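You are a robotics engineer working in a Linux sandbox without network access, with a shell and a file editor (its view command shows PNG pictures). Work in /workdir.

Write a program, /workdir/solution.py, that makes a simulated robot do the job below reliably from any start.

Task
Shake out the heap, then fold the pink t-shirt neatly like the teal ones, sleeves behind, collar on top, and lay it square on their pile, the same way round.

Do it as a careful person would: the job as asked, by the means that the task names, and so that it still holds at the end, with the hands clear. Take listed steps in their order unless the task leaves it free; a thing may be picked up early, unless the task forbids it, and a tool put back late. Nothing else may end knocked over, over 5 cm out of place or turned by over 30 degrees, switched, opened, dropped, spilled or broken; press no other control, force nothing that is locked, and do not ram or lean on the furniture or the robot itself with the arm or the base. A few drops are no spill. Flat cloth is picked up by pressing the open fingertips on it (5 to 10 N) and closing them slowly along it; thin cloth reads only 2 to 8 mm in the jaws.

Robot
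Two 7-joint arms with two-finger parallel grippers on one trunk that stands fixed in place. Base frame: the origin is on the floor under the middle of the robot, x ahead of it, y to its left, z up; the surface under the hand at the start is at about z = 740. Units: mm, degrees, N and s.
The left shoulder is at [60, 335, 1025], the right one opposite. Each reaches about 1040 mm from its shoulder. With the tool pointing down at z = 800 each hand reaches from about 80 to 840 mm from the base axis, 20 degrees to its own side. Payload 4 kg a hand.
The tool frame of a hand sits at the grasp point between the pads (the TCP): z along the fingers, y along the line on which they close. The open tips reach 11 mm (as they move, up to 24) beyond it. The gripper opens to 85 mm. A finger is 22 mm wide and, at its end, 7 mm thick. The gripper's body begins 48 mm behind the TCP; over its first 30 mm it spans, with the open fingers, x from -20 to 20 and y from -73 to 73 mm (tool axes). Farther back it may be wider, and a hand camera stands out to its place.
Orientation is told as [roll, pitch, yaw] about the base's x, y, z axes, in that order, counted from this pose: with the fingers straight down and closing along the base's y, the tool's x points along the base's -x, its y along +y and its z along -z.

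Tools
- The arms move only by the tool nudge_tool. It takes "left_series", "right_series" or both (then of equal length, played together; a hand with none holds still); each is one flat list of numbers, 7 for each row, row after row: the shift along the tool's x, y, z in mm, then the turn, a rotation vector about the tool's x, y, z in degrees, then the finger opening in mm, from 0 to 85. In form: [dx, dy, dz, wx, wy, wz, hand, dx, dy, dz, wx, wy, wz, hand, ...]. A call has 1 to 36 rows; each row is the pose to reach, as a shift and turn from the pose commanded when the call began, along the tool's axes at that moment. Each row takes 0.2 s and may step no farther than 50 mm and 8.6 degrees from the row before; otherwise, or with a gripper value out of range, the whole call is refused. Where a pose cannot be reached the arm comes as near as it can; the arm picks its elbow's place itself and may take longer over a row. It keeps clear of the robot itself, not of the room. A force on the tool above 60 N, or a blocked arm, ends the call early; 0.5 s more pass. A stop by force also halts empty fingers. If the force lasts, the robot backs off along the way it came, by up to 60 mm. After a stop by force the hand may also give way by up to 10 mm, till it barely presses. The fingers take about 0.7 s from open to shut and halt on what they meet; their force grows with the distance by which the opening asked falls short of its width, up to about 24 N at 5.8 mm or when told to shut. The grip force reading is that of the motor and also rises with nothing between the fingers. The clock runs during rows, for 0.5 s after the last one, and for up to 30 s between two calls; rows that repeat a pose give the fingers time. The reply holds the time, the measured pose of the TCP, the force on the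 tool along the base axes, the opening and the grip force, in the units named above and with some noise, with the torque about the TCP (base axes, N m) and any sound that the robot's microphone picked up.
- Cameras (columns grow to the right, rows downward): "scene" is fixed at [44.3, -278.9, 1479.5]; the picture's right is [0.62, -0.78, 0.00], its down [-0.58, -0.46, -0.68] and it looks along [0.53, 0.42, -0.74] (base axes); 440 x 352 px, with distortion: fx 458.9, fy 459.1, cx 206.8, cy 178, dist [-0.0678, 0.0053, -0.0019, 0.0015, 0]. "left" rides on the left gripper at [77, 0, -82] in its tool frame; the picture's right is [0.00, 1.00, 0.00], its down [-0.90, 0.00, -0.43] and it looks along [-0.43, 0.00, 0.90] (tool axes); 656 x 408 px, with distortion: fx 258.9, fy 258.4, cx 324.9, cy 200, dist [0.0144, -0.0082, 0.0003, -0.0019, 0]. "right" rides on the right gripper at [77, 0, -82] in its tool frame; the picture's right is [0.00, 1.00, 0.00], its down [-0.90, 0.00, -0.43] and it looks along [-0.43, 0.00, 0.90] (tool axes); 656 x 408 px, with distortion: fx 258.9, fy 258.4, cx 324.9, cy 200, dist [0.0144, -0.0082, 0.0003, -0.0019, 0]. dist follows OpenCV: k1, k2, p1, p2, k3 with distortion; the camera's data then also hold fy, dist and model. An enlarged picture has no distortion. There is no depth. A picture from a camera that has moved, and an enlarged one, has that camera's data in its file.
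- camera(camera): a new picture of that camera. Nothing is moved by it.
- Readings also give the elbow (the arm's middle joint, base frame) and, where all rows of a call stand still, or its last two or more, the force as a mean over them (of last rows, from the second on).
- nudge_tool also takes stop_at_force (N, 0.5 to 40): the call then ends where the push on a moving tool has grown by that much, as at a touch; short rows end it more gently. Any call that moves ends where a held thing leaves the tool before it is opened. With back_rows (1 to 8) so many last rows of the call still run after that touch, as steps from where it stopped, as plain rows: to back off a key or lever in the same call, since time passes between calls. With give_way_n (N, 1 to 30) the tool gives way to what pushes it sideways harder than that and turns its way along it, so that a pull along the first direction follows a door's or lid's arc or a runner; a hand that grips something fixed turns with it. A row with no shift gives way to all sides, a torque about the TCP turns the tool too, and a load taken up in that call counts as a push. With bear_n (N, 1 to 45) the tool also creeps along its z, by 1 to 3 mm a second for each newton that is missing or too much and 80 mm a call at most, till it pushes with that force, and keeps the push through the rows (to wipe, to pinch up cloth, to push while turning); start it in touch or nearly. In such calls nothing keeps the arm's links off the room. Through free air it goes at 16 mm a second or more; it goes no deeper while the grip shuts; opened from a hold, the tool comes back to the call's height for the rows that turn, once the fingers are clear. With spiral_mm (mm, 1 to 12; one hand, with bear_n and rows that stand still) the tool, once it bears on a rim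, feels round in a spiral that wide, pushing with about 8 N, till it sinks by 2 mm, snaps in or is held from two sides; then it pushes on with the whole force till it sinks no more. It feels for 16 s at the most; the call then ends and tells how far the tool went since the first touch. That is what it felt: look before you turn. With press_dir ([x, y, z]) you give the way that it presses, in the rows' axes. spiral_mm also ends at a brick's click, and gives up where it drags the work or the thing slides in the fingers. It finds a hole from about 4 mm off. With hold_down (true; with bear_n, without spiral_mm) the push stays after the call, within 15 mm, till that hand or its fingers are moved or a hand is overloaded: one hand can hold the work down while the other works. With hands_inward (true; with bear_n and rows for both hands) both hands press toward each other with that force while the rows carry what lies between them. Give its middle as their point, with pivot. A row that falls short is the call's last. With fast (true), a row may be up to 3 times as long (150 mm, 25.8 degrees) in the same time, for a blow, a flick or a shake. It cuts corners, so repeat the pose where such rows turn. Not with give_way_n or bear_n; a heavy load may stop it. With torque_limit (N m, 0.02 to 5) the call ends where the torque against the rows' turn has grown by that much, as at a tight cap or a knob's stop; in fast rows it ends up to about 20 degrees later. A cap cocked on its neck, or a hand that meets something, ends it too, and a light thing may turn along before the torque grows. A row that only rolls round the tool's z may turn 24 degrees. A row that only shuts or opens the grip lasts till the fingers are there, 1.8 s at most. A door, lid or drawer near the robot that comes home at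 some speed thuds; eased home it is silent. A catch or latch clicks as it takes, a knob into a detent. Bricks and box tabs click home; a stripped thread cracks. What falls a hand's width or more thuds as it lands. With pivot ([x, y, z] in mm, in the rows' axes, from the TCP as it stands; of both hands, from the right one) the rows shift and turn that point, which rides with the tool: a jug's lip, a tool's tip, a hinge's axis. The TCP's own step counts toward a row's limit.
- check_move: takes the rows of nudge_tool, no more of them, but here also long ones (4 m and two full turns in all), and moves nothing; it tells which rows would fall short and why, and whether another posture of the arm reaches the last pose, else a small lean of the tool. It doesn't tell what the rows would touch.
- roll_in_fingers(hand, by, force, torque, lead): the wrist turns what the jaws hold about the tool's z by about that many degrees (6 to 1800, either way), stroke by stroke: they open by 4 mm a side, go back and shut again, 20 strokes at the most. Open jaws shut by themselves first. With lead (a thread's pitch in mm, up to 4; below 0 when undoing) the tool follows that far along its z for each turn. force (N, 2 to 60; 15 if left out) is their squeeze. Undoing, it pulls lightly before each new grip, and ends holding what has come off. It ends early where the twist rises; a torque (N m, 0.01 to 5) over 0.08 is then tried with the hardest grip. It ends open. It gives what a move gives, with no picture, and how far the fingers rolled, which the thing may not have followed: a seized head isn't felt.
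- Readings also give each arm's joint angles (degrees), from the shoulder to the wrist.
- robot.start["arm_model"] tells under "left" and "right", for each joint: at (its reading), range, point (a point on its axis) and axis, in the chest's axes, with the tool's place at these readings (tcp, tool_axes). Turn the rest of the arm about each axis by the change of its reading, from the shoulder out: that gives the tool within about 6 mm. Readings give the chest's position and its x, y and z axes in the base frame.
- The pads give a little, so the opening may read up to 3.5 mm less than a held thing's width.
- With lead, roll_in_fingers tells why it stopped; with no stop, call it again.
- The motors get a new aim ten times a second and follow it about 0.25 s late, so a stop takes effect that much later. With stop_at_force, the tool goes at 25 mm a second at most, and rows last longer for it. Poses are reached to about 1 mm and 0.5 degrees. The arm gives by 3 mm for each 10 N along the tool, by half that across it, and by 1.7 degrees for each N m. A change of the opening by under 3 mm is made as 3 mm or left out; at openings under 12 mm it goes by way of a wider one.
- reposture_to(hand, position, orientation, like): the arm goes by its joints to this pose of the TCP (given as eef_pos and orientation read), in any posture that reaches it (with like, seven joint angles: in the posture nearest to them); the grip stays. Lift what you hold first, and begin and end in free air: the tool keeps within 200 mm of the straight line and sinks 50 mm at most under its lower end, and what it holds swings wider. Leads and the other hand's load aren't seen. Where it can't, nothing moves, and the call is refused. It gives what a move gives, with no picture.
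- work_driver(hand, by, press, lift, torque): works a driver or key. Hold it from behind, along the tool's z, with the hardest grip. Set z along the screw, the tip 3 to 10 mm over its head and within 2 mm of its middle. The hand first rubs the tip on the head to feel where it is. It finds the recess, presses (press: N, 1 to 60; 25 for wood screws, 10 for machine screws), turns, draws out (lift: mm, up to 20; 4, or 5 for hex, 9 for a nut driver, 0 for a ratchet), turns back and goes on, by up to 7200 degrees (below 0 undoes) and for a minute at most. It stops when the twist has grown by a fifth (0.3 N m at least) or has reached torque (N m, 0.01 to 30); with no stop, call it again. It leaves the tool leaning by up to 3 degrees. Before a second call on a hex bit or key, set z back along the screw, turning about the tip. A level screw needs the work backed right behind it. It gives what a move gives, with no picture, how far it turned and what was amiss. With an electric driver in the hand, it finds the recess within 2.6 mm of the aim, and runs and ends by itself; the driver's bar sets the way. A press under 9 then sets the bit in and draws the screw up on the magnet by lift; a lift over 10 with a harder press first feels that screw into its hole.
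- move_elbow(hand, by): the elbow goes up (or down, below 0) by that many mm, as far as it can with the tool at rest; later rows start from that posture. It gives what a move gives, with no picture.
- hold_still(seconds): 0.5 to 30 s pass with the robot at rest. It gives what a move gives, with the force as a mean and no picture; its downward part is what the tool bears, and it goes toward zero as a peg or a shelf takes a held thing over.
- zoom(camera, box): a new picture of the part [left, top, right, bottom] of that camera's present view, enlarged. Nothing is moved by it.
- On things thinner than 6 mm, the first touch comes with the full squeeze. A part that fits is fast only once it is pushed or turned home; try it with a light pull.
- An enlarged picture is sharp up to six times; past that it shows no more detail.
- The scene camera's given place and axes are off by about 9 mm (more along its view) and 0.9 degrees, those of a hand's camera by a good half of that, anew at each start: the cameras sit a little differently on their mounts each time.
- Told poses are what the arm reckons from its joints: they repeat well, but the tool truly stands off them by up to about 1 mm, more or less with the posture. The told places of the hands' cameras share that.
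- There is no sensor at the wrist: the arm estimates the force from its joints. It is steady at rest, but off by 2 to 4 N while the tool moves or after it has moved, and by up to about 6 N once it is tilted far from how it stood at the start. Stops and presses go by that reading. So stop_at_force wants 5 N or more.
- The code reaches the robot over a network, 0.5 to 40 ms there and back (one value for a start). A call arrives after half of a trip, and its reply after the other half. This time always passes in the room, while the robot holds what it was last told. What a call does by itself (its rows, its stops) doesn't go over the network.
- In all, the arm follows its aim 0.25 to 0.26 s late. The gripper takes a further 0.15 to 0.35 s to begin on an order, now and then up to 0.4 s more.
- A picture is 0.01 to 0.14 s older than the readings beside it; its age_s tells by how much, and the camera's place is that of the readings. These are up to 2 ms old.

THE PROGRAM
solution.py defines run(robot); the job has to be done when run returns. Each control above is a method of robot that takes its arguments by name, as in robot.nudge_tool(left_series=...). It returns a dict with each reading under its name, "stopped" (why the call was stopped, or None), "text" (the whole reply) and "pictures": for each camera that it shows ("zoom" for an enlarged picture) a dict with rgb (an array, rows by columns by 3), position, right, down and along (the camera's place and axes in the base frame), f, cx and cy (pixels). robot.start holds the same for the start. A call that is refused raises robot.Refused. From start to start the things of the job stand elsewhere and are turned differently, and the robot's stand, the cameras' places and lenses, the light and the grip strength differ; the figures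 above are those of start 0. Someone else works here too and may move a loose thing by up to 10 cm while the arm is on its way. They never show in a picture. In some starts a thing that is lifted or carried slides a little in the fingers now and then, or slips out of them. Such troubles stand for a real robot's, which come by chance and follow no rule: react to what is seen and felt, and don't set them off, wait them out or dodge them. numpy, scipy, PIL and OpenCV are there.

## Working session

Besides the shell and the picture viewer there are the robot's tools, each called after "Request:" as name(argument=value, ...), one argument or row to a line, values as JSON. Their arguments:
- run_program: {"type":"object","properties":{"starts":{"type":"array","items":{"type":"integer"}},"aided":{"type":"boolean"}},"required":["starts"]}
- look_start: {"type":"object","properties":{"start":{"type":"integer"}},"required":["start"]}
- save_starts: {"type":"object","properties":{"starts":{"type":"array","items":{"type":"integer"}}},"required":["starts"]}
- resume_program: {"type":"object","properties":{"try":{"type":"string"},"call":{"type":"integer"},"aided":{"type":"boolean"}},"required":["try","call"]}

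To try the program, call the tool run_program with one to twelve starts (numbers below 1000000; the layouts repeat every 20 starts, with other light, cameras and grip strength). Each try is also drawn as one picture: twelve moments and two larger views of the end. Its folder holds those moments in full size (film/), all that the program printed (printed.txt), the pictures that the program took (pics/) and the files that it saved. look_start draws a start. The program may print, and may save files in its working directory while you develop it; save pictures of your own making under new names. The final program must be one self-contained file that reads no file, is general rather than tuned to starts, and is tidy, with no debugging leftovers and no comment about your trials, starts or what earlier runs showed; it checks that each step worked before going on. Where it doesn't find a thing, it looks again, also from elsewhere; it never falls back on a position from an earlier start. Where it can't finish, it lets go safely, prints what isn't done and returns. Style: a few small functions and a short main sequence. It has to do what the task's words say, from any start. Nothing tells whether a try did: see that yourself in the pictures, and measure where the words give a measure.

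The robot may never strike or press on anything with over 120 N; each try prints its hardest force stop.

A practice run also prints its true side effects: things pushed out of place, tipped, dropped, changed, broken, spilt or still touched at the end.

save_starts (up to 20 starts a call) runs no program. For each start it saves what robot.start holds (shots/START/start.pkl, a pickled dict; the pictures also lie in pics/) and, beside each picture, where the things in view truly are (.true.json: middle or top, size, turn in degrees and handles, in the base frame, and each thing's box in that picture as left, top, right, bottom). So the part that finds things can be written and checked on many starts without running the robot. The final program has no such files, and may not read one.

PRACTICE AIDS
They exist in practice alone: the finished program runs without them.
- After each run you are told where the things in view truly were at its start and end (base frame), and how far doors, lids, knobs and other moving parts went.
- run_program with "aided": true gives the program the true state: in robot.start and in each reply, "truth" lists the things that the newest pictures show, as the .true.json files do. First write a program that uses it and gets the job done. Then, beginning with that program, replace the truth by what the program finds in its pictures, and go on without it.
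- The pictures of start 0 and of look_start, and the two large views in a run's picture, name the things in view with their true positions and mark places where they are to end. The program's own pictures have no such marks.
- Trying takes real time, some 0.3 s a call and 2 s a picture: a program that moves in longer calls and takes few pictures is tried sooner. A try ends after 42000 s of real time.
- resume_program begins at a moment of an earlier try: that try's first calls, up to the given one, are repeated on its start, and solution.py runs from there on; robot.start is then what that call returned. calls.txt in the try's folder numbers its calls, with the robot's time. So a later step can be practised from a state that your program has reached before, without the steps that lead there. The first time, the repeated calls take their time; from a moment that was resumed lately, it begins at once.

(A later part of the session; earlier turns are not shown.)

View /workdir/view/a.png

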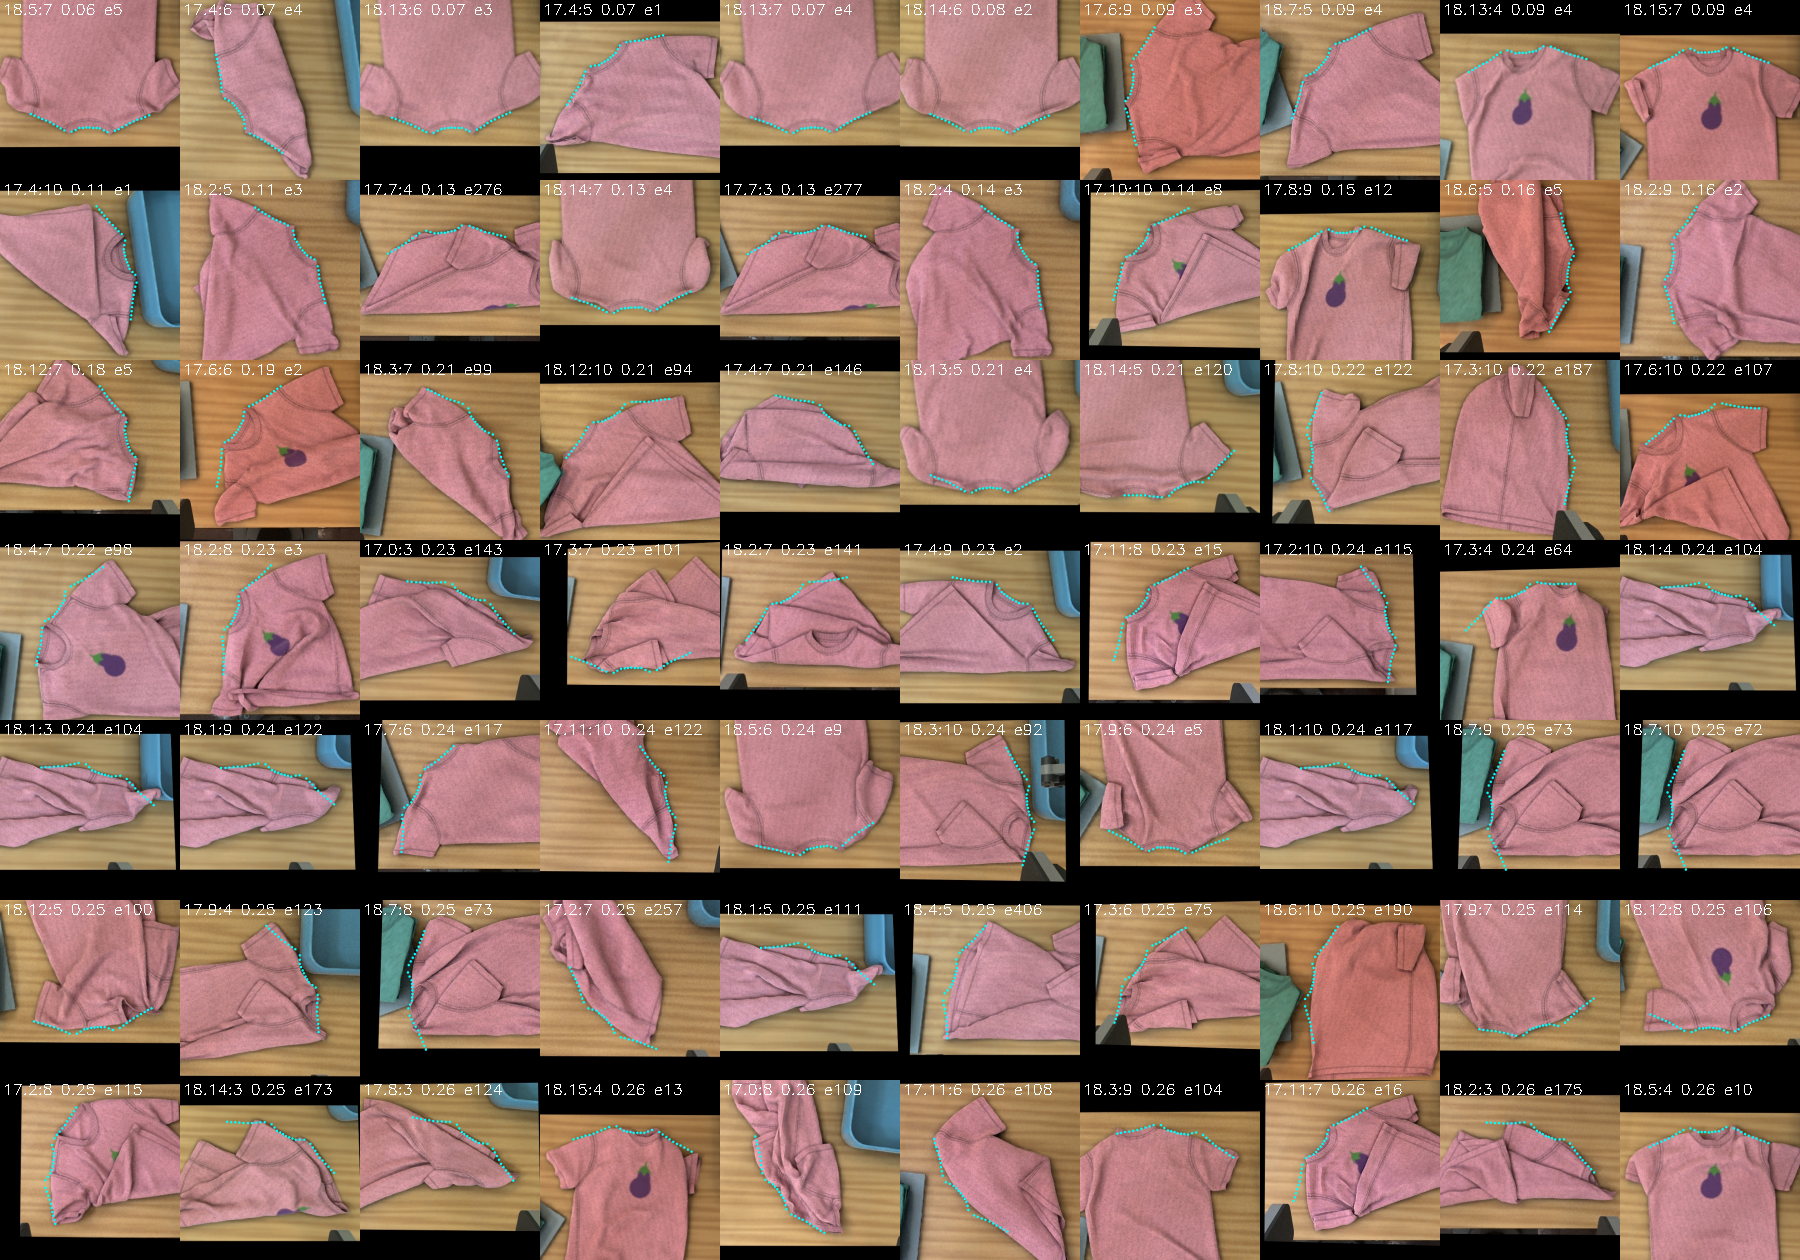

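```bash
cd /workdir; wc -l src/*.py dev/*.py; cat src/a_arms.py src/b_see.py
```

```text
  204 src/a_arms.py
  179 src/b_see.py
  159 src/c_shape.py
  171 src/d_hands.py
   35 src/e_main.py
   76 src/z_debug.py
  144 dev/act.py
  159 dev/base.py
   25 dev/cam.py
   34 dev/dry.py
    8 dev/k2.py
   10 dev/k3.py
   53 dev/kin.py
    9 dev/lay.py
   27 dev/layouts.py
   23 dev/load.py
   19 dev/looks.py
   10 dev/m.py
   12 dev/mont.py
    8 dev/o.py
   17 dev/off.py
   62 dev/see.py
   17 dev/t1.py
   85 dev/vis.py
 1546 total
"""Shakes out the pink t-shirt, folds it like the teal ones and lays it on their pile."""
import itertools

import cv2
import numpy as np
from numpy.linalg import norm
from scipy import ndimage
from scipy.optimize import least_squares
from scipy.spatial.transform import Rotation as Rot

HANDS = ("left", "right")
SIDE = {"left": 1, "right": -1}
OTHER = {"left": "right", "right": "left"}
POSE = ("x", "y", "z", "yaw", "pitch", "roll", "grip")
DOWN = np.diag([-1.0, 1.0, -1.0])
UPPER_ARM, FOREARM, WRIST = 421.0, 314.0, 310.0
TABLE, PILE_TOP, TALLEST = 740.0, 790.0, 825.0


class Setback(Exception):
    """A step did not go as planned."""


class NoRoom(Setback):
    """A hand cannot get to a place; nothing has moved."""


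# ---------------------------------------------------------------- geometry

def unit(v):
    return np.asarray(v, float) / max(norm(v), 1e-9)


def heading(v):
    return np.degrees(np.arctan2(v[1], v[0]))


def towards(angle):
    return np.stack([np.cos(np.radians(angle)), np.sin(np.radians(angle))], -1)


def left_of(v):
    return v[..., ::-1] * [-1, 1]


def wrapped(angle):
    return (angle + 180) % 360 - 180


def at(p, z, **more):
    return dict(x=p[0], y=p[1], z=z, **more)


def rot(yaw=0.0, pitch=0.0, roll=0.0):
    return Rot.from_euler("xyz", [roll, pitch, yaw], degrees=True).as_matrix() @ DOWN


def angle_between(a, b):
    return np.degrees(np.arccos(np.clip((np.trace(a.T @ b) - 1) / 2, -1, 1)))


# ---------------------------------------------------------------- arms

def from_shoulder(hand, p):
    return np.asarray(p[:3], float) - [60, 335 * SIDE[hand], 1025]


def strain(d, axes):
    """1 where a pose is too far from the shoulder, -1 where it is too near, and 0 where the arm reaches it."""
    w = d - WRIST * axes[:, 2]
    n = norm(w)
    elbow = np.arccos(np.clip((n * n + FOREARM ** 2 - UPPER_ARM ** 2) / (2 * n * FOREARM), -1, 1))
    return -1 if n < 296 else int(n > 708 or np.degrees(np.arccos(w @ axes[:, 2] / n) - elbow) > 98)


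def attitude(hand, pose):
    """The tool's axes for a pose, tipped to or from the shoulder as far as reach demands."""
    d, axes = from_shoulder(hand, pose), rot(*pose[3:6])
    way = strain(d, axes)
    if not way:
        return axes
    hinge, low, high = way * unit([d[1], -d[0], 0]), 0.0, 80.0 if way > 0 else 35.0
    for _ in range(9):
        mid = (low + high) / 2
        low, high = (mid, high) if strain(d, Rot.from_rotvec(hinge * mid, degrees=True).as_matrix() @ axes) == way else (low, mid)
    return Rot.from_rotvec(hinge * high, degrees=True).as_matrix() @ axes


def ball_joint(rotation):
    a, b, c = rotation.as_euler("ZYZ", degrees=True).tolist()
    return (a, b, c) if abs(a) < 100 else (wrapped(a + 180), -b, wrapped(c + 180))


def elbow_up(hand, position, axes):
    """Joint angles that reach a pose with the elbow straight above the line from shoulder to wrist."""
    mirror = np.diag([1.0, SIDE[hand], 1.0])
    axes = mirror @ axes @ mirror
    w = mirror @ from_shoulder(hand, position) - WRIST * axes[:, 2]
    n = np.clip(norm(w), 250, 725)
    rise = np.arccos((n * n + UPPER_ARM ** 2 - FOREARM ** 2) / (2 * n * UPPER_ARM))
    bend = np.arccos((n * n - UPPER_ARM ** 2 - FOREARM ** 2) / (2 * FOREARM * UPPER_ARM))
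    swing, slope = np.arctan2(w[1], w[0]), np.arccos(unit(w)[2]) - rise
    wrist = Rot.from_euler("ZY", [swing, slope + bend]).inv() * Rot.from_matrix(axes @ np.diag([-1, -1, 1]))
    return [*np.degrees([-swing, slope, 0, bend]).tolist(), *ball_joint(wrist)]


class Arms:
    """Moves the hands through absolute poses, each made of the parts named in POSE."""

    def __init__(self, robot):
        self.robot, self.read = robot, robot.start
        self.pose, self.axes = {}, {}
        for h in HANDS:
            width = self.read[h + "_gripper_width"]
            self.pose[h] = np.array([0, 0, 0, 160 * SIDE[h], 0, 0, 0.0 if width < 15 else min(85.0, width)])
            self.sync(h)

    def measured(self, h):
        return np.array(self.read[h + "_eef_pos"], float), rot(*self.read[h + "_orientation"][::-1])

    def sync(self, h):
        roll, pitch, yaw = self.read[h + "_orientation"]
        self.pose[h][:3], self.axes[h] = self.measured(h)
        self.pose[h][3:6] = self.pose[h][3] + wrapped(yaw - self.pose[h][3]), pitch, roll

    def holds(self, h):
        return self.pose[h][6] == 0 and self.read[h + "_gripper_width"] > 1.0

    def place(self, h, **key):
        """Brings an empty hand to a pose in free air, with its elbow up."""
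        pose = np.array([key.get(k, v) for k, v in zip(POSE, self.pose[h])], float)
        axes = attitude(h, pose)
        angles = Rot.from_matrix(axes @ DOWN).as_euler("xyz", degrees=True)
        try:
            self.read = self.robot.reposture_to(hand=h, position=pose[:3].tolist(), orientation=angles.tolist(),
                                                like=elbow_up(h, pose, axes))
        except self.robot.Refused as why:
            raise Setback(why)
        self.pose[h][3] = pose[3]
        self.sync(h)
        if norm(self.pose[h][:3] - pose[:3]) > 15:
            raise Setback(self.read["stopped"] or "the hand did not arrive")
        self.pose[h], self.axes[h] = np.append(pose[:6], self.pose[h][6]), axes

    def route(self, keys, step):
        hands = [h for h in HANDS if any(h in key for key in keys)]
        rows = [{h: (self.pose[h], self.axes[h]) for h in hands}]
        for key in keys:
            first = {h: rows[-1][h][0] for h in hands}
            last = {h: np.array([key.get(h, {}).get(k, v) for k, v in zip(POSE, first[h])], float) for h in hands}
            fewest = int(np.ceil(max(1, *[norm((last[h] - first[h])[:3]) / step for h in hands])))
            for n in range(fewest, fewest + 60):
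                part = [{h: first[h] + (last[h] - first[h]) * (i + 1) / n for h in hands} for i in range(n)]
                part = [{h: (p, attitude(h, p)) for h, p in row.items()} for row in part]
                turns = [angle_between(a[h][1], b[h][1]) for a, b in zip(rows[-1:] + part, part) for h in hands]
                if max(turns) < (24 if step > 50 else 8.4):
                    break
            rows += part
        return rows[1:]

    def series(self, h, rows):
        origin, axes = self.pose[h][:3], self.axes[h]
        return [float(v) for p, r in (row[h] for row in rows) for v in (
            *axes.T @ (p[:3] - origin), *Rot.from_matrix(axes.T @ r).as_rotvec(degrees=True), np.clip(p[6], 0, 85))]

    def go(self, *keys, step=45.0, **options):
        """Runs through keys ({hand: {part of POSE: value}}); a step over 50 mm a row makes a fast move."""
        rows, holding = self.route(keys, step), [h for h in HANDS if self.holds(h)]
        for part in (rows[i:i + 36] for i in range(0, len(rows), 36)):
            try:
                self.read = self.robot.nudge_tool(**{h + "_series": self.series(h, part) for h in part[0]},
                                                  **options, **({"fast": True} if step > 50 else {}))
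            except self.robot.Refused as why:
                raise Setback(why)
            trouble = self.read["stopped"]
            for h, (pose, axes) in part[-1].items():
                self.pose[h], self.axes[h] = pose.copy(), axes
                position, true_axes = self.measured(h)
                if norm(position - pose[:3]) > 15 or angle_between(true_axes, axes) > 5:
                    trouble = trouble or "the %s hand did not arrive" % h
            if trouble or "out of reach" in self.read["text"]:
                for h in part[0]:
                    self.sync(h)
            if any(self.pose[h][6] == 0 and not self.holds(h) for h in holding):
                raise Setback("the shirt slipped from a hand")
            if trouble and "stop_at_force" in options:
                return
            if trouble:
                raise Setback(trouble)


def park(arms, hands=HANDS):
    """Takes empty hands to their own sides, the nearer one first, since the other arm may pass over it."""
    middle = (arms.pose["left"][1] + arms.pose["right"][1]) / 2
    hands = sorted(hands, key=lambda h: arms.pose[h][0])
    for h in hands:
        x, y, z = arms.pose[h][:3]
        if z < 1000:
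            y = SIDE[h] * max(SIDE[h] * y, min(SIDE[h] * middle + 190, 280))
            arms.go({h: dict(z=max(z, 900))}, {h: at((x, y), 960, yaw=SIDE[h] * np.clip(SIDE[h] * arms.pose[h][3], 70, 220))}, step=120)
    for h in hands:
        spot = at((470, 430 if h == "left" else -290), 1040, yaw=180 * SIDE[h], pitch=0, roll=0)
        if norm(arms.pose[h][:6] - list(spot.values())) > 1:
            arms.place(h, **spot)


# ---------------------------------------------------------------- seeing

CORNER = np.array([980.0, 680.0])
GRID = np.stack(np.meshgrid(np.arange(CORNER[0], 150, -1), np.arange(CORNER[1], -600, -1), indexing="ij"), -1).astype(np.float32)
OVERVIEW = np.array([400.0, 0.0])


def project(pic, xy, z):
    d = np.concatenate([xy, np.full_like(xy[..., :1], z)], -1) - np.float32(pic["position"])
    x, y, depth = (d @ np.float32(pic[k]) for k in ("right", "down", "along"))
    x, y = x / np.maximum(depth, 1), y / np.maximum(depth, 1)
    k1, k2, p1, p2, _ = pic.get("dist", np.zeros(5))
    r = np.minimum(x * x + y * y, 3)
    s = 1 + k1 * r + k2 * r * r
    u = pic["f"] * (x * s + 2 * p1 * x * y + p2 * (r + 2 * x * x)) + pic["cx"]
    v = pic.get("fy", pic["f"]) * (y * s + p1 * (r + 2 * y * y) + 2 * p2 * x * y) + pic["cy"]
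    return np.float32(u), np.float32(v)


def from_above(pic, z):
    """The picture laid on the level z, at 1 mm a pixel, with GRID as its places."""
    return cv2.remap(pic["rgb"], *project(pic, GRID, z), cv2.INTER_LINEAR)


def sample(image, xy):
    xy = np.asarray(xy)
    values = ndimage.map_coordinates(image, (CORNER - xy.reshape(-1, 2)).T, order=1, mode="nearest", output=np.float32)
    return values.reshape(xy.shape[:-1])


def window(image, centre, half):
    i, j = np.round(CORNER - centre).astype(int)
    return image[max(i - half, 0):i + half + 1, max(j - half, 0):j + half + 1]


def blurred(image, sigma):
    return cv2.GaussianBlur(image.astype(np.float32), (0, 0), sigma)


def opened(mask, size):
    disc = cv2.getStructuringElement(cv2.MORPH_ELLIPSE, (size, size))
    return cv2.morphologyEx(mask.astype(np.uint8), cv2.MORPH_OPEN, disc) > 0


def largest(mask):
    n, labels, stats, _ = cv2.connectedComponentsWithStats(mask.astype(np.uint8))
    return labels == 1 + np.argmax(stats[1:, 4]) if n > 1 else mask


def depth_in(mask):
    """For each place, how far it lies inside the mask; below zero outside."""
    inside, outside = (cv2.distanceTransform(m.astype(np.uint8), cv2.DIST_L2, 5) for m in (mask, ~mask))
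    return np.minimum(inside, 999) - np.minimum(outside, 999)


def outline_of(mask):
    contour = max(cv2.findContours(mask.astype(np.uint8), cv2.RETR_EXTERNAL, cv2.CHAIN_APPROX_NONE)[0], key=len)
    return CORNER - contour[:, 0, ::-1]


def colours(rgb, wood_tone=None):
    """Masks of the colours that matter, judged against the tone of the table's wood, and that tone."""
    c = np.log(blurred(rgb, 1.2) + 3)
    tone = np.stack([c[..., 0] - c[..., 1], c[..., 2] - c[..., 1], c[..., 1]], -1)
    if wood_tone is None:
        wood_tone = np.median(tone[(tone[..., 0] > 0.1) & (tone[..., 1] < -0.15) & (rgb.max(-1) > 40)], 0)
    red, blue, light = np.moveaxis(tone - wood_tone, -1, 0)
    return dict(wood=(abs(red) < 0.17) & (abs(blue + 0.04) < 0.23) & (light > -1.1),
                pink=(red > -0.03) & (blue > 0.22) & (light > -1.6),
                purple=(red > -0.2) & (blue > 0.72) & (light > -2.2),
                green=(red < -0.3) & (blue < 0.2) & (light > -1.5),
                teal=(red < -0.52) & (abs(blue - 0.33) < 0.15) & (light > -0.6)), wood_tone


def displacement(first, second, centre, half, reach, z):
    """How much farther the second picture sees the things round `centre` than the first does."""
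    a, b = (cv2.cvtColor(from_above(p, z), cv2.COLOR_RGB2GRAY) for p in (first, second))
    match = cv2.matchTemplate(window(b, centre, half + reach), window(a, centre, half), cv2.TM_CCOEFF_NORMED)
    return reach - np.array(np.unravel_index(match.argmax(), match.shape))


def image_plane(pic):
    return np.array([pic["right"], pic["down"]]).T


class Cloth:
    """A shirt as seen from above."""

    def __init__(self, rgb, mask, masks):
        self.mask = mask
        self.motif, self.leaf = (largest(opened(masks[k], 5) & mask) for k in ("purple", "green"))
        self.area, self.centre = mask.sum(), GRID[mask].mean(0, dtype=float)
        self.light = np.log(rgb.mean(-1, dtype=np.float32) + 3)
        self.depth = depth_in(mask)
        self.outline = outline_of(mask)


class Eye:
    """The left hand's camera, and what it has learnt about the free room on the table."""

    def __init__(self, arms):
        self.arms, self.error = arms, np.zeros(2)
        self.taken = np.zeros((2, *GRID.shape[:2]), bool)
        self.table = self.room = self.headroom = None

    def hover(self, spot, yaw=180):
        park(self.arms, HANDS if self.arms.pose["left"][2] < 1000 else ["right"])
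        spot = np.clip(spot, [380, -160], [660, 500])
        self.arms.place("left", **at(spot + 41 * towards(yaw), 1245, yaw=yaw, pitch=22, roll=0))
        self.arms.go({"left": dict(grip=85)})

    def picture(self, box=None):
        robot = self.arms.robot
        pic = robot.zoom(camera="left", box=box)["pictures"]["zoom"] if box else robot.camera(camera="left")["pictures"]["left"]
        return {**pic, "position": pic["position"] + image_plane(pic) @ self.error}

    def calibrate(self):
        """Finds the shift of the camera on its mount that makes two views, a quarter turn apart, agree."""
        views = []
        for yaw in (90, 180):
            self.hover(OVERVIEW + [40, 0], yaw)
            views.append(self.picture([160, 20, 490, 300]))
        seen = displacement(*views, np.array(views[0]["position"][:2]), 130, 28, TABLE)
        if abs(seen).max() < 28:
            self.error = np.linalg.solve((image_plane(views[0]) - image_plane(views[1]))[:2], seen)

    def survey(self, spot):
        """Takes a wide picture and renews the maps of the distance to any thing (room) and to tall things (headroom)."""
        self.hover(spot)
        wide = self.picture()
        in_view = {**wide, "rgb": np.full_like(wide["rgb"], 255)}
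        in_view["rgb"][250:] = 0
        masks, tone = colours(from_above(wide, TABLE))
        hull = cv2.convexHull(cv2.findNonZero(opened(masks["wood"], 41).astype(np.uint8)))
        self.table = cv2.fillConvexPoly(np.zeros(GRID.shape[:2], np.uint8), hull, 1) > 0
        for level, z in enumerate((TABLE, TALLEST)):
            masks = colours(from_above(wide, z), tone)[0]
            things = opened(~opened(masks["wood"], 9), 15)
            if z == TALLEST:
                things &= depth_in(opened(masks["teal"], 31)) < -75
            seen = (from_above(in_view, z)[..., 0] == 255) & (depth_in(self.shirt_in(masks)) < -12)
            self.taken[level] = np.where(seen, things, self.taken[level])
        beyond_near_edge = GRID[..., 0] > GRID[self.table][:, 0].min() + 50
        self.room, self.headroom = (depth_in(~(taken & beyond_near_edge)) for taken in (self.taken.any(0), self.taken[1]))
        return wide, tone

    def shirt_in(self, masks):
        pink = largest(opened((masks["pink"] | masks["purple"]) & self.table, 5))
        leaf = opened(masks["green"], 5) & (depth_in(pink) > -15)
        return ndimage.binary_fill_holes(pink | leaf)

    def pile_in(self, masks):
        return ndimage.binary_fill_holes(largest(opened(masks["teal"] & self.table, 7)))

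    def find(self, pick, spot, z):
        """What `pick` makes of the colours at the level z, seen from above `spot` first and from elsewhere if need be."""
        spots = [spot, OVERVIEW, OVERVIEW + [0, 330], OVERVIEW + [0, -160], OVERVIEW + [200, 150]]
        for attempt in range(8):
            wide, tone = self.survey(spots[0])
            mask = pick(colours(from_above(wide, z), tone)[0])
            if mask.sum() < 9000:
                spots = spots[1:] or [OVERVIEW]
            elif abs(GRID[mask][:, 1].mean() - spots[0][1]) > 130 and attempt < 7:
                spots.insert(0, np.array([spots[0][0], GRID[mask][:, 1].mean()]))
            else:
                u, v = project(wide, outline_of(mask), z)
                box = np.clip([u.min() - 14, v.min() - 14, u.max() + 14, v.max() + 14], 0, [655, 407] * 2)
                rgb = from_above(self.picture([int(b) for b in box]), z)
                masks = colours(rgb, tone)[0]
                return Cloth(rgb, pick(masks), masks)
        raise Setback("a shirt is not in sight")

    def shirt(self, spot=OVERVIEW, z=TABLE + 5):
        return self.find(self.shirt_in, spot, z)

    def pile(self, spot):
        return self.find(self.pile_in, spot, PILE_TOP - 5)
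```

```bash
cd /workdir; cat src/c_shape.py src/d_hands.py
```

```text
# ---------------------------------------------------------------- reading the shirt's shape

# Half of the flat shirt's outline, as (distance from the hem, distance from the middle line).
PATTERN = dict(hem=[(0, 0), (0, 150)], side=[(12, 162), (245, 162)], sleeve=[(390, 148), (374, 190), (335, 240)],
               shoulder=[(391, 145), (410, 98), (430, 62)], neck=[(433, 44), (424, 25), (422, 0)])
MOTIF_FROM_HEM, MOTIF_SLANT = 290, 10


class Frame:
    """Places on the table, counted from an origin: first along `turn`, then to the left of it."""

    def __init__(self, origin, turn):
        self.origin, self.turn = np.asarray(origin, float), wrapped(turn)
        self.ahead, self.left = towards(turn), towards(turn + 90)

    def __call__(self, points):
        return self.origin + np.asarray(points, float) @ [self.ahead, self.left]

    def local(self, places):
        return (places - self.origin) @ np.transpose([self.ahead, self.left])


def mirrored(points):
    return np.array([(ahead, side * left, *rest) for ahead, left, *rest in points for side in (-1, 1)])


def pattern(*names):
    """Points along the named parts of the pattern, on both sides."""
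    lines = [line for name in names for line in zip(PATTERN[name], PATTERN[name][1:])]
    return mirrored(np.concatenate([np.linspace(a, b, int(norm(np.subtract(a, b)) / 12) + 2) for a, b in lines]))


def fit_outline(depth, points, guesses, softnesses=(40, 10)):
    """The frame that lays the points best on an outline, and their mean misfit from 0 to 1."""
    def misfit(v, soft):
        d = sample(depth, Frame(v[:2], v[2])(points))
        return d / np.hypot(d, soft)

    def slopes(v, soft):
        return np.stack([(misfit(v + s, soft) - misfit(v - s, soft)) / (2 * s.sum()) for s in np.diag([1.5, 1.5, 0.4])], 1)

    fits = []
    for guess in guesses:
        v = [*guess.origin, guess.turn]
        for soft in softnesses:
            fit = least_squares(misfit, v, slopes, x_scale=(4, 4, 1), args=(soft,), max_nfev=25)
            v = fit.x
        fits.append((Frame(v[:2], v[2]), 2 * fit.cost / len(points)))
    return min(fits, key=lambda f: f[1])


def frame_by_collar(cloth):
    """The shirt's frame, from the hem's middle toward the collar, if collar and shoulders show in the outline."""
    points, line = pattern("neck", "neck", "shoulder"), cloth.outline
    guesses = []
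    for neck, a, b in zip(line[::6], np.roll(line, 120, 0)[::6], np.roll(line, -120, 0)[::6]):
        guesses += [Frame(neck - 422 * towards(turn), turn) for turn in heading(a - b) + np.array([-90, 90])]
    guesses = [g for g in guesses if sample(cloth.depth, g([(340, 0)])) > 40]
    guesses.sort(key=lambda g: np.minimum(abs(sample(cloth.depth, g(points))), 25).mean())
    frame, misfit = fit_outline(cloth.depth, points, guesses[:8] or [Frame(cloth.centre, 0)], (15, 6))
    return frame if misfit < 0.3 else None


def frame_by_motif(cloth):
    """The shirt's frame, roughly, if all of the motif on its chest shows."""
    if cloth.area > 92000 and cloth.motif.sum() > 1300 and cloth.leaf.sum() > 100:
        motif = GRID[cloth.motif].mean(0)
        turn = heading(GRID[cloth.leaf].mean(0) - motif) + MOTIF_SLANT
        return Frame(motif - MOTIF_FROM_HEM * towards(turn), turn)


def tips_of(cloth):
    """The corners of the outline, as (place, outward direction, bluntness)."""
    blunt = sample(blurred(cloth.mask, 16), cloth.outline)
    corners = (blunt == ndimage.minimum_filter1d(blunt, 51, mode="wrap")) & (blunt < 0.45)
    body = GRID[cloth.mask]
    return [(p, unit(p - body[norm(body - p, axis=1) < 40].mean(0)), b) for p, b in zip(cloth.outline[corners], blunt[corners])]


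def stitched(cloth, p, q):
    """How much of the edge from p to q has the hem's line of stitches just inside it."""
    inward = unit(left_of(p - q))
    inward *= np.sign(inward @ (cloth.centre - p))
    line = np.linspace(p, q, 250)[20:-20]
    bulge = ndimage.gaussian_filter1d(sample(cloth.depth, line), 6)
    band = sample(cloth.light, line[:, None] + (np.arange(7, 26) - bulge[:, None])[..., None] * inward)
    band = ndimage.gaussian_filter(band, (7, 0.8))
    ridge = (np.minimum(band[:, :-8], band[:, 8:]) - band[:, 4:-4]).max(1)
    return np.mean(ridge > 0.075) if abs(bulge).max() < 32 else 0


def find_hem(cloth):
    """The two corners between which the hem shows, or None."""
    pairs = [(a, b) for a, b in itertools.combinations(tips_of(cloth), 2) if 200 < norm(a[0] - b[0]) < 335]
    scores = [norm(a[0] - b[0]) * (2 * stitched(cloth, a[0], b[0]) - 1) for a, b in pairs]
    return list(pairs[np.argmax(scores)]) if max(scores, default=0) > 125 else None


def choose_tips(cloth, last):
    """The one or two corners to take next, given where the hands last let go of the shirt."""
    tips = tips_of(cloth)

    def best(score):
        return max(tips, key=lambda t: score(t[0]) - 200 * t[2])

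    if not last:
        return [best(lambda p: norm(p - cloth.centre))]
    held = [best(lambda p: -norm(p - q)) for q in last]
    if len(last) == 1:
        far = best(lambda p: norm(p - last[0]))
        return [far, held[0]] if norm(far[0] - held[0][0]) > 440 else [far]
    across = unit(left_of(last[0] - last[1]))
    deep = best(lambda p: abs((p - last[0]) @ across))
    mate = min(held, key=lambda t: norm(t[0] - deep[0]) + 1000 * (norm(t[0] - deep[0]) < 230))
    return [deep, mate] if norm(mate[0] - deep[0]) >= 230 and abs((deep[0] - last[0]) @ across) > 150 else [deep]


def bearing(p):
    """Of two places, the one with the larger bearing is the left hand's, or the arms would cross."""
    return heading(p + [250, 0])


def tip_grips(cloth, tips):
    """Scoop grips for one corner, or for two with the jaws square to the line between them."""
    if len(tips) == 1:
        p, outward, _ = tips[0]
        return {"right" if p[1] < 150 else "left": (p - 27 * outward, outward)}
    tips = sorted(tips, key=lambda t: -bearing(t[0]))
    across = unit(left_of(tips[0][0] - tips[1][0]))
    across *= np.sign((tips[0][0] - cloth.centre) @ across) or 1
    return {h: (p - 17 * outward - 15 * across, across) for h, (p, outward, _) in zip(HANDS, tips)}


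def shoulder_grip(cloth, frame, side):
    """A grip where the shoulder's edge lies as the pattern has it, or None."""
    for out in range(WIDE[0], WIDE[0] - 35, -10):
        line = frame([(along, side * out) for along in range(290, 480)])
        top = np.argmax(sample(cloth.depth, line) < 0)
        if abs(290 + top - (443 - 0.41 * out)) < 30 and sample(cloth.depth, line[top] - 26 * frame.ahead) > 15:
            return line[top] - 26 * frame.ahead, frame.ahead


def corner_grip(cloth, frame, side):
    """A grip on the sleeve's end or, where that is tucked away, on the top corner of that side."""
    outline = frame.local(cloth.outline) * [1, side]
    corner = cloth.outline[np.argmax(outline @ [1, 1.3 if outline[outline[:, 0] > 240, 1].max(initial=0) > 150 else 0.7])]
    return corner - 22 * frame.ahead - 14 * side * frame.left, frame.ahead


def shoulder_grips(cloth, frame, face_up):
    """Scoop grips on the shoulders that hang the shirt with its face to the robot, or None."""
    sides = {h: SIDE[h] if face_up else -SIDE[h] for h in HANDS}
    for grips in ({h: shoulder_grip(cloth, frame, side) or corner_grip(cloth, frame, side) for h, side in sides.items()},
                  {h: corner_grip(cloth, frame, side) for h, side in sides.items()}):
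        left, right = (grips[h][0] for h in HANDS)
        if norm(left - right) > 205 and bearing(left) > bearing(right) - 3:
            return grips


# ---------------------------------------------------------------- taking hold and letting go

def finger_length(opening):
    return np.interp(opening, (0, 30, 50, 70, 85), (23.7, 23.3, 20.9, 16, 11))


def crowding(room, place, axes, opening):
    """How far the parts of a hand that stands on the table would reach into the table or into things on it."""
    parts = np.array([(x, side * (opening / 2 + y), z) for side in (-1, 1) for x, y, z in (
        (0, 9, 22), (12, 26, -8), (-12, 26, -8), (20, 32, -45), (-20, 32, -45), (102, 0, -62))]) @ axes.T
    parts += [*place, TABLE] - axes[:, 2] * finger_length(opening)
    inside = np.maximum(6 - sample(room, parts[:, :2]), 0)
    return inside[parts[:, 2] < TABLE + 88].sum() + 20 * np.maximum(TABLE + 35 - parts[5::6, 2], 0).sum()


def level_grip(eye, hand, inner, outward, opening, liked_yaw):
    """Yaw and pitch that close the jaws along `outward` with both tips level, as nearly as reach and room allow."""
    best, least = (heading(from_shoulder(hand, [*inner, 0])) + 180 * SIDE[hand], 0), np.inf
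    for swing, pitch, flip in itertools.product(range(-90, 91, 10), range(-42, 43, 6), (-90, 90)):
        yaw = 140 * SIDE[hand] + wrapped(heading(outward) + swing + flip - 140 * SIDE[hand])
        cost = abs(swing) + abs(pitch) / 2 + abs(yaw - liked_yaw) / 6
        if cost >= least:
            continue
        axes, middle = rot(yaw, pitch), inner + towards(heading(outward) + swing) * opening / 2
        place = [*middle, TABLE] - 24 * axes[:, 2]
        if not any(strain(from_shoulder(hand, place) * k, axes) for k in (0.98, 1.008)):
            cost += 3 * crowding(eye.room, middle, axes, opening) + 4 * max(abs(elbow_up(hand, place, axes)[6]) - 135, 0)
            if cost < least:
                best, least = (yaw, pitch), cost
    return best


def scoop_path(inner, outward, yaw, pitch, opening, level, thickness):
    """Poses in which one finger rests on the cloth at `inner` while the other sweeps the edge up against it."""
    side = np.sign(rot(yaw)[:2, 1] @ outward)
    roll = -side * np.degrees(np.arcsin(thickness / opening))
    axes = rot(yaw, pitch, roll)
    grips = opening * np.array([1, 1, 0.8, 0.6, 0.4, 0.2, 0, 0, 0])
    path = []
    for i, (lagging, grip) in enumerate(zip(grips, grips[1:])):
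        resting, sweeping = (axes @ [0, k * side * lagging / 2, finger_length(lagging)] for k in (-1, 1))
        z = level - 1.5 - sweeping[2] + 10 * abs(np.sin(np.radians(pitch))) + 0.6 * thickness * (1 - lagging / opening) ** 2
        path.append(at(inner - resting[:2], z, yaw=yaw + 0.7 * (i % 2), pitch=pitch, roll=roll, grip=grip))
    return path


def scoop(arms, eye, grips, opening=46, thickness=0.0, level=TABLE):
    """Takes hold of the cloth; grips is {hand: (place of the inner finger, outward direction[, yaw, pitch])}."""
    paths = {}
    for h, (inner, outward, *stance) in grips.items():
        liked_yaw = 180 * SIDE[h]
        if len(grips) == 2:
            liked_yaw = 90 * SIDE[h] + wrapped(heading(grips["left"][0] - grips["right"][0]) - 90)
        paths[h] = scoop_path(inner, outward, *(stance or level_grip(eye, h, inner, outward, opening, liked_yaw)), opening, level, thickness)
    park(arms, [h for h in HANDS if len(grips) == 2 or h not in grips])
    for h in sorted(paths, key=lambda h: -paths[h][0]["x"]):
        arms.place(h, **{**paths[h][0], "z": 930})
    arms.go({h: {**path[0], "z": level + 105} for h, path in paths.items()}, step=120)
    for h, path in paths.items():
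        if level == TABLE and sample(eye.room, grips[h][0]) < 0:
            arms.go({h: path[0]}, stop_at_force=7)
            paths[h] = [{**key, "z": key["z"] + arms.pose[h][2] - path[0]["z"]} for key in path]
    arms.go({h: {**path[0], "z": path[0]["z"] + 15} for h, path in paths.items()},
            *[dict(zip(paths, keys)) for keys in zip(*paths.values())])
    if not all(arms.holds(h) for h in grips):
        raise Setback("the jaws closed on nothing")


def let_go(arms, hands, ahead, opening=24):
    """Opens the hands and wipes them off forward, so that the edge they held falls flat."""
    start = {h: arms.pose[h].copy() for h in hands}
    arms.go(*[{h: at(start[h][:2] + s * ahead, start[h][2] + z, grip=opening) for h in hands}
              for s, z in ((1, 1), (2, 2), (4, 4), (20, 12), (34, 45), (34, 90))])


def span(arms):
    """Middle, turn and length of the line from the right hand to the left."""
    left, right = (arms.pose[h][:2] for h in HANDS)
    return (left + right) / 2, wrapped(heading(left - right) - 90), norm(left - right)


def abreast(arms, middle, z, turn, width, **more):
    """Both hands side by side, facing along `turn`; they turn with the line between them."""
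    change = turn - span(arms)[1]
    return {h: at(middle + SIDE[h] * left_of(towards(turn)) * width / 2, z,
                  yaw=SIDE[h] * np.clip(SIDE[h] * (arms.pose[h][3] + change), 30, 235), **more) for h in HANDS}


def roomiest(eye, shape, xs, ys, turns, liking):
    """Origin and turn at which the points of shape (ahead, left, room wanted) lack the least room."""
    x, y, turn = (v.reshape(-1, 1) for v in np.meshgrid(xs, ys, turns))
    ahead, left, wanted = np.transpose(shape)
    origin, d = np.stack([x, y], -1), towards(turn)
    lack = np.maximum(wanted - sample(eye.room, origin + ahead[:, None] * d + left[:, None] * left_of(d)), 0)
    best = np.argmin((lack ** 2).sum(1) + liking(x, y, turn)[:, 0])
    return origin[best, 0].astype(float), float(turn[best, 0])


# ---------------------------------------------------------------- shaking out

def hang_and_trail(arms, eye, hand):
    """Shakes the shirt from one hand and draws it out on the table, its lowest corner farthest."""
    strip = [(0, 0, 70)] + mirrored([(s, 70, 25) for s in range(100, 560, 70)])
    end, turn = roomiest(eye, strip, range(320, 420, 20), range(-300, 60, 20), range(0, 50, 5),
                         lambda x, y, t: (x - 320) * 3 + (t - 30) ** 2 / 2 + abs(y + 180))
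    d, top = towards(turn), np.array([560, end[1] + 140])
    arms.go({hand: dict(z=900)}, {hand: at(top, 1320, yaw=180 * SIDE[hand], pitch=0, roll=0)},
            *[{hand: at(top - s * d, 1320 - s)} for s in (70, 0, 70, 0)], {hand: at(end + 540 * d, 1295)}, step=120)
    arms.go({hand: at(end + 290 * d, 1080)}, {hand: at(end + 50 * d, 810)}, {hand: at(end, 776)}, step=100)
    let_go(arms, [hand], -d)
    return [end], end + 250 * d


def shake_between_hands(arms, middle, height):
    """Lifts the shirt with both hands, pulls it taut between them and shakes it; gives the hands' distance."""
    start, turn, width = span(arms)
    arms.go(abreast(arms, start, 880, turn, width * 0.97), abreast(arms, (start + middle) / 2, 1060, turn / 2, width * 0.95),
            abreast(arms, middle, height, 0, width * 0.95, pitch=0, roll=0), step=100)
    arms.go(abreast(arms, middle, height, 0, 540), stop_at_force=5)
    if not all(arms.holds(h) for h in HANDS):
        raise Setback("the shirt slipped from a hand")
    width = span(arms)[2] - 12
    arms.go(*[abreast(arms, middle + [s, 0], height - s, 0, width) for s in (0, 45, -20, 45, -20, 0)], step=140)
    return width


def lay_down(arms, end, turn, width, run=470):
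    """Draws the hanging shirt onto the table toward `end`, so that it trails out along `turn`, and lets go."""
    d = towards(turn)
    arms.go(abreast(arms, end + run * d, 1195, turn, width), step=100)
    arms.go(*[abreast(arms, end + s * run * d, z, turn, width) for s, z in ((0.96, 1135), (0.15, 805), (0, 774))], step=100)
    let_go(arms, HANDS, -d)
    return [end + SIDE[h] * left_of(d) * width / 2 for h in HANDS], end + 0.4 * run * d


def spread_out(arms, eye, hold):
    """Shakes the shirt from two hands and lays it out, with room for what comes after that kind of hold."""
    width = shake_between_hands(arms, np.array([520, -20]), 1200)
    print("WIDTH", hold, width)
    if hold == "swap":
        return lay_down(arms, np.array([490, 45]), -85, width, 200)
    shape = mirrored([(0, width / 2, 45)] + {
        "tips": [(s, min(width / 2, 185), 20) for s in (110, 220, 330)],
        "hem": [(120, 157, 15), (250, 190, 15), (330, 215, 15), (380, 130, 40)],
        "shoulders": [(30, 235, 35), (120, 200, 15), (250, 157, 20), (360, 157, 75)]}[hold])
    nearest = 360 if hold == "shoulders" else 335
    end, turn = roomiest(eye, shape, range(nearest, 400, 10), range(-160, 120, 10), range(-18, 25, 3),
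                         lambda x, y, t: (x - nearest) * 4 + t ** 2 + y ** 2 / 40)
    return lay_down(arms, end, turn, width)


def put_down(arms, eye):
    """After a setback: lays down whatever is still held, and parks the hands."""
    for attempt in range(4):
        try:
            holding = [h for h in HANDS if arms.holds(h)]
            if attempt == 0 and len(holding) == 1 and arms.pose[holding[0]][2] > 900:
                park(arms, [OTHER[holding[0]]])
                return hang_and_trail(arms, eye, holding[0])
            if attempt < 2 and holding:
                arms.go({h: dict(z=min(arms.pose[h][2], 860)) for h in holding})
            arms.go(*[{h: dict(grip=40) for h in HANDS}] * 3)
            for h in HANDS if attempt else ():
                arms.place(h, z=max(arms.pose[h][2], 930))
            park(arms)
            break
        except Setback as why:
            print("while letting go:", why)
    return [], OVERVIEW
```

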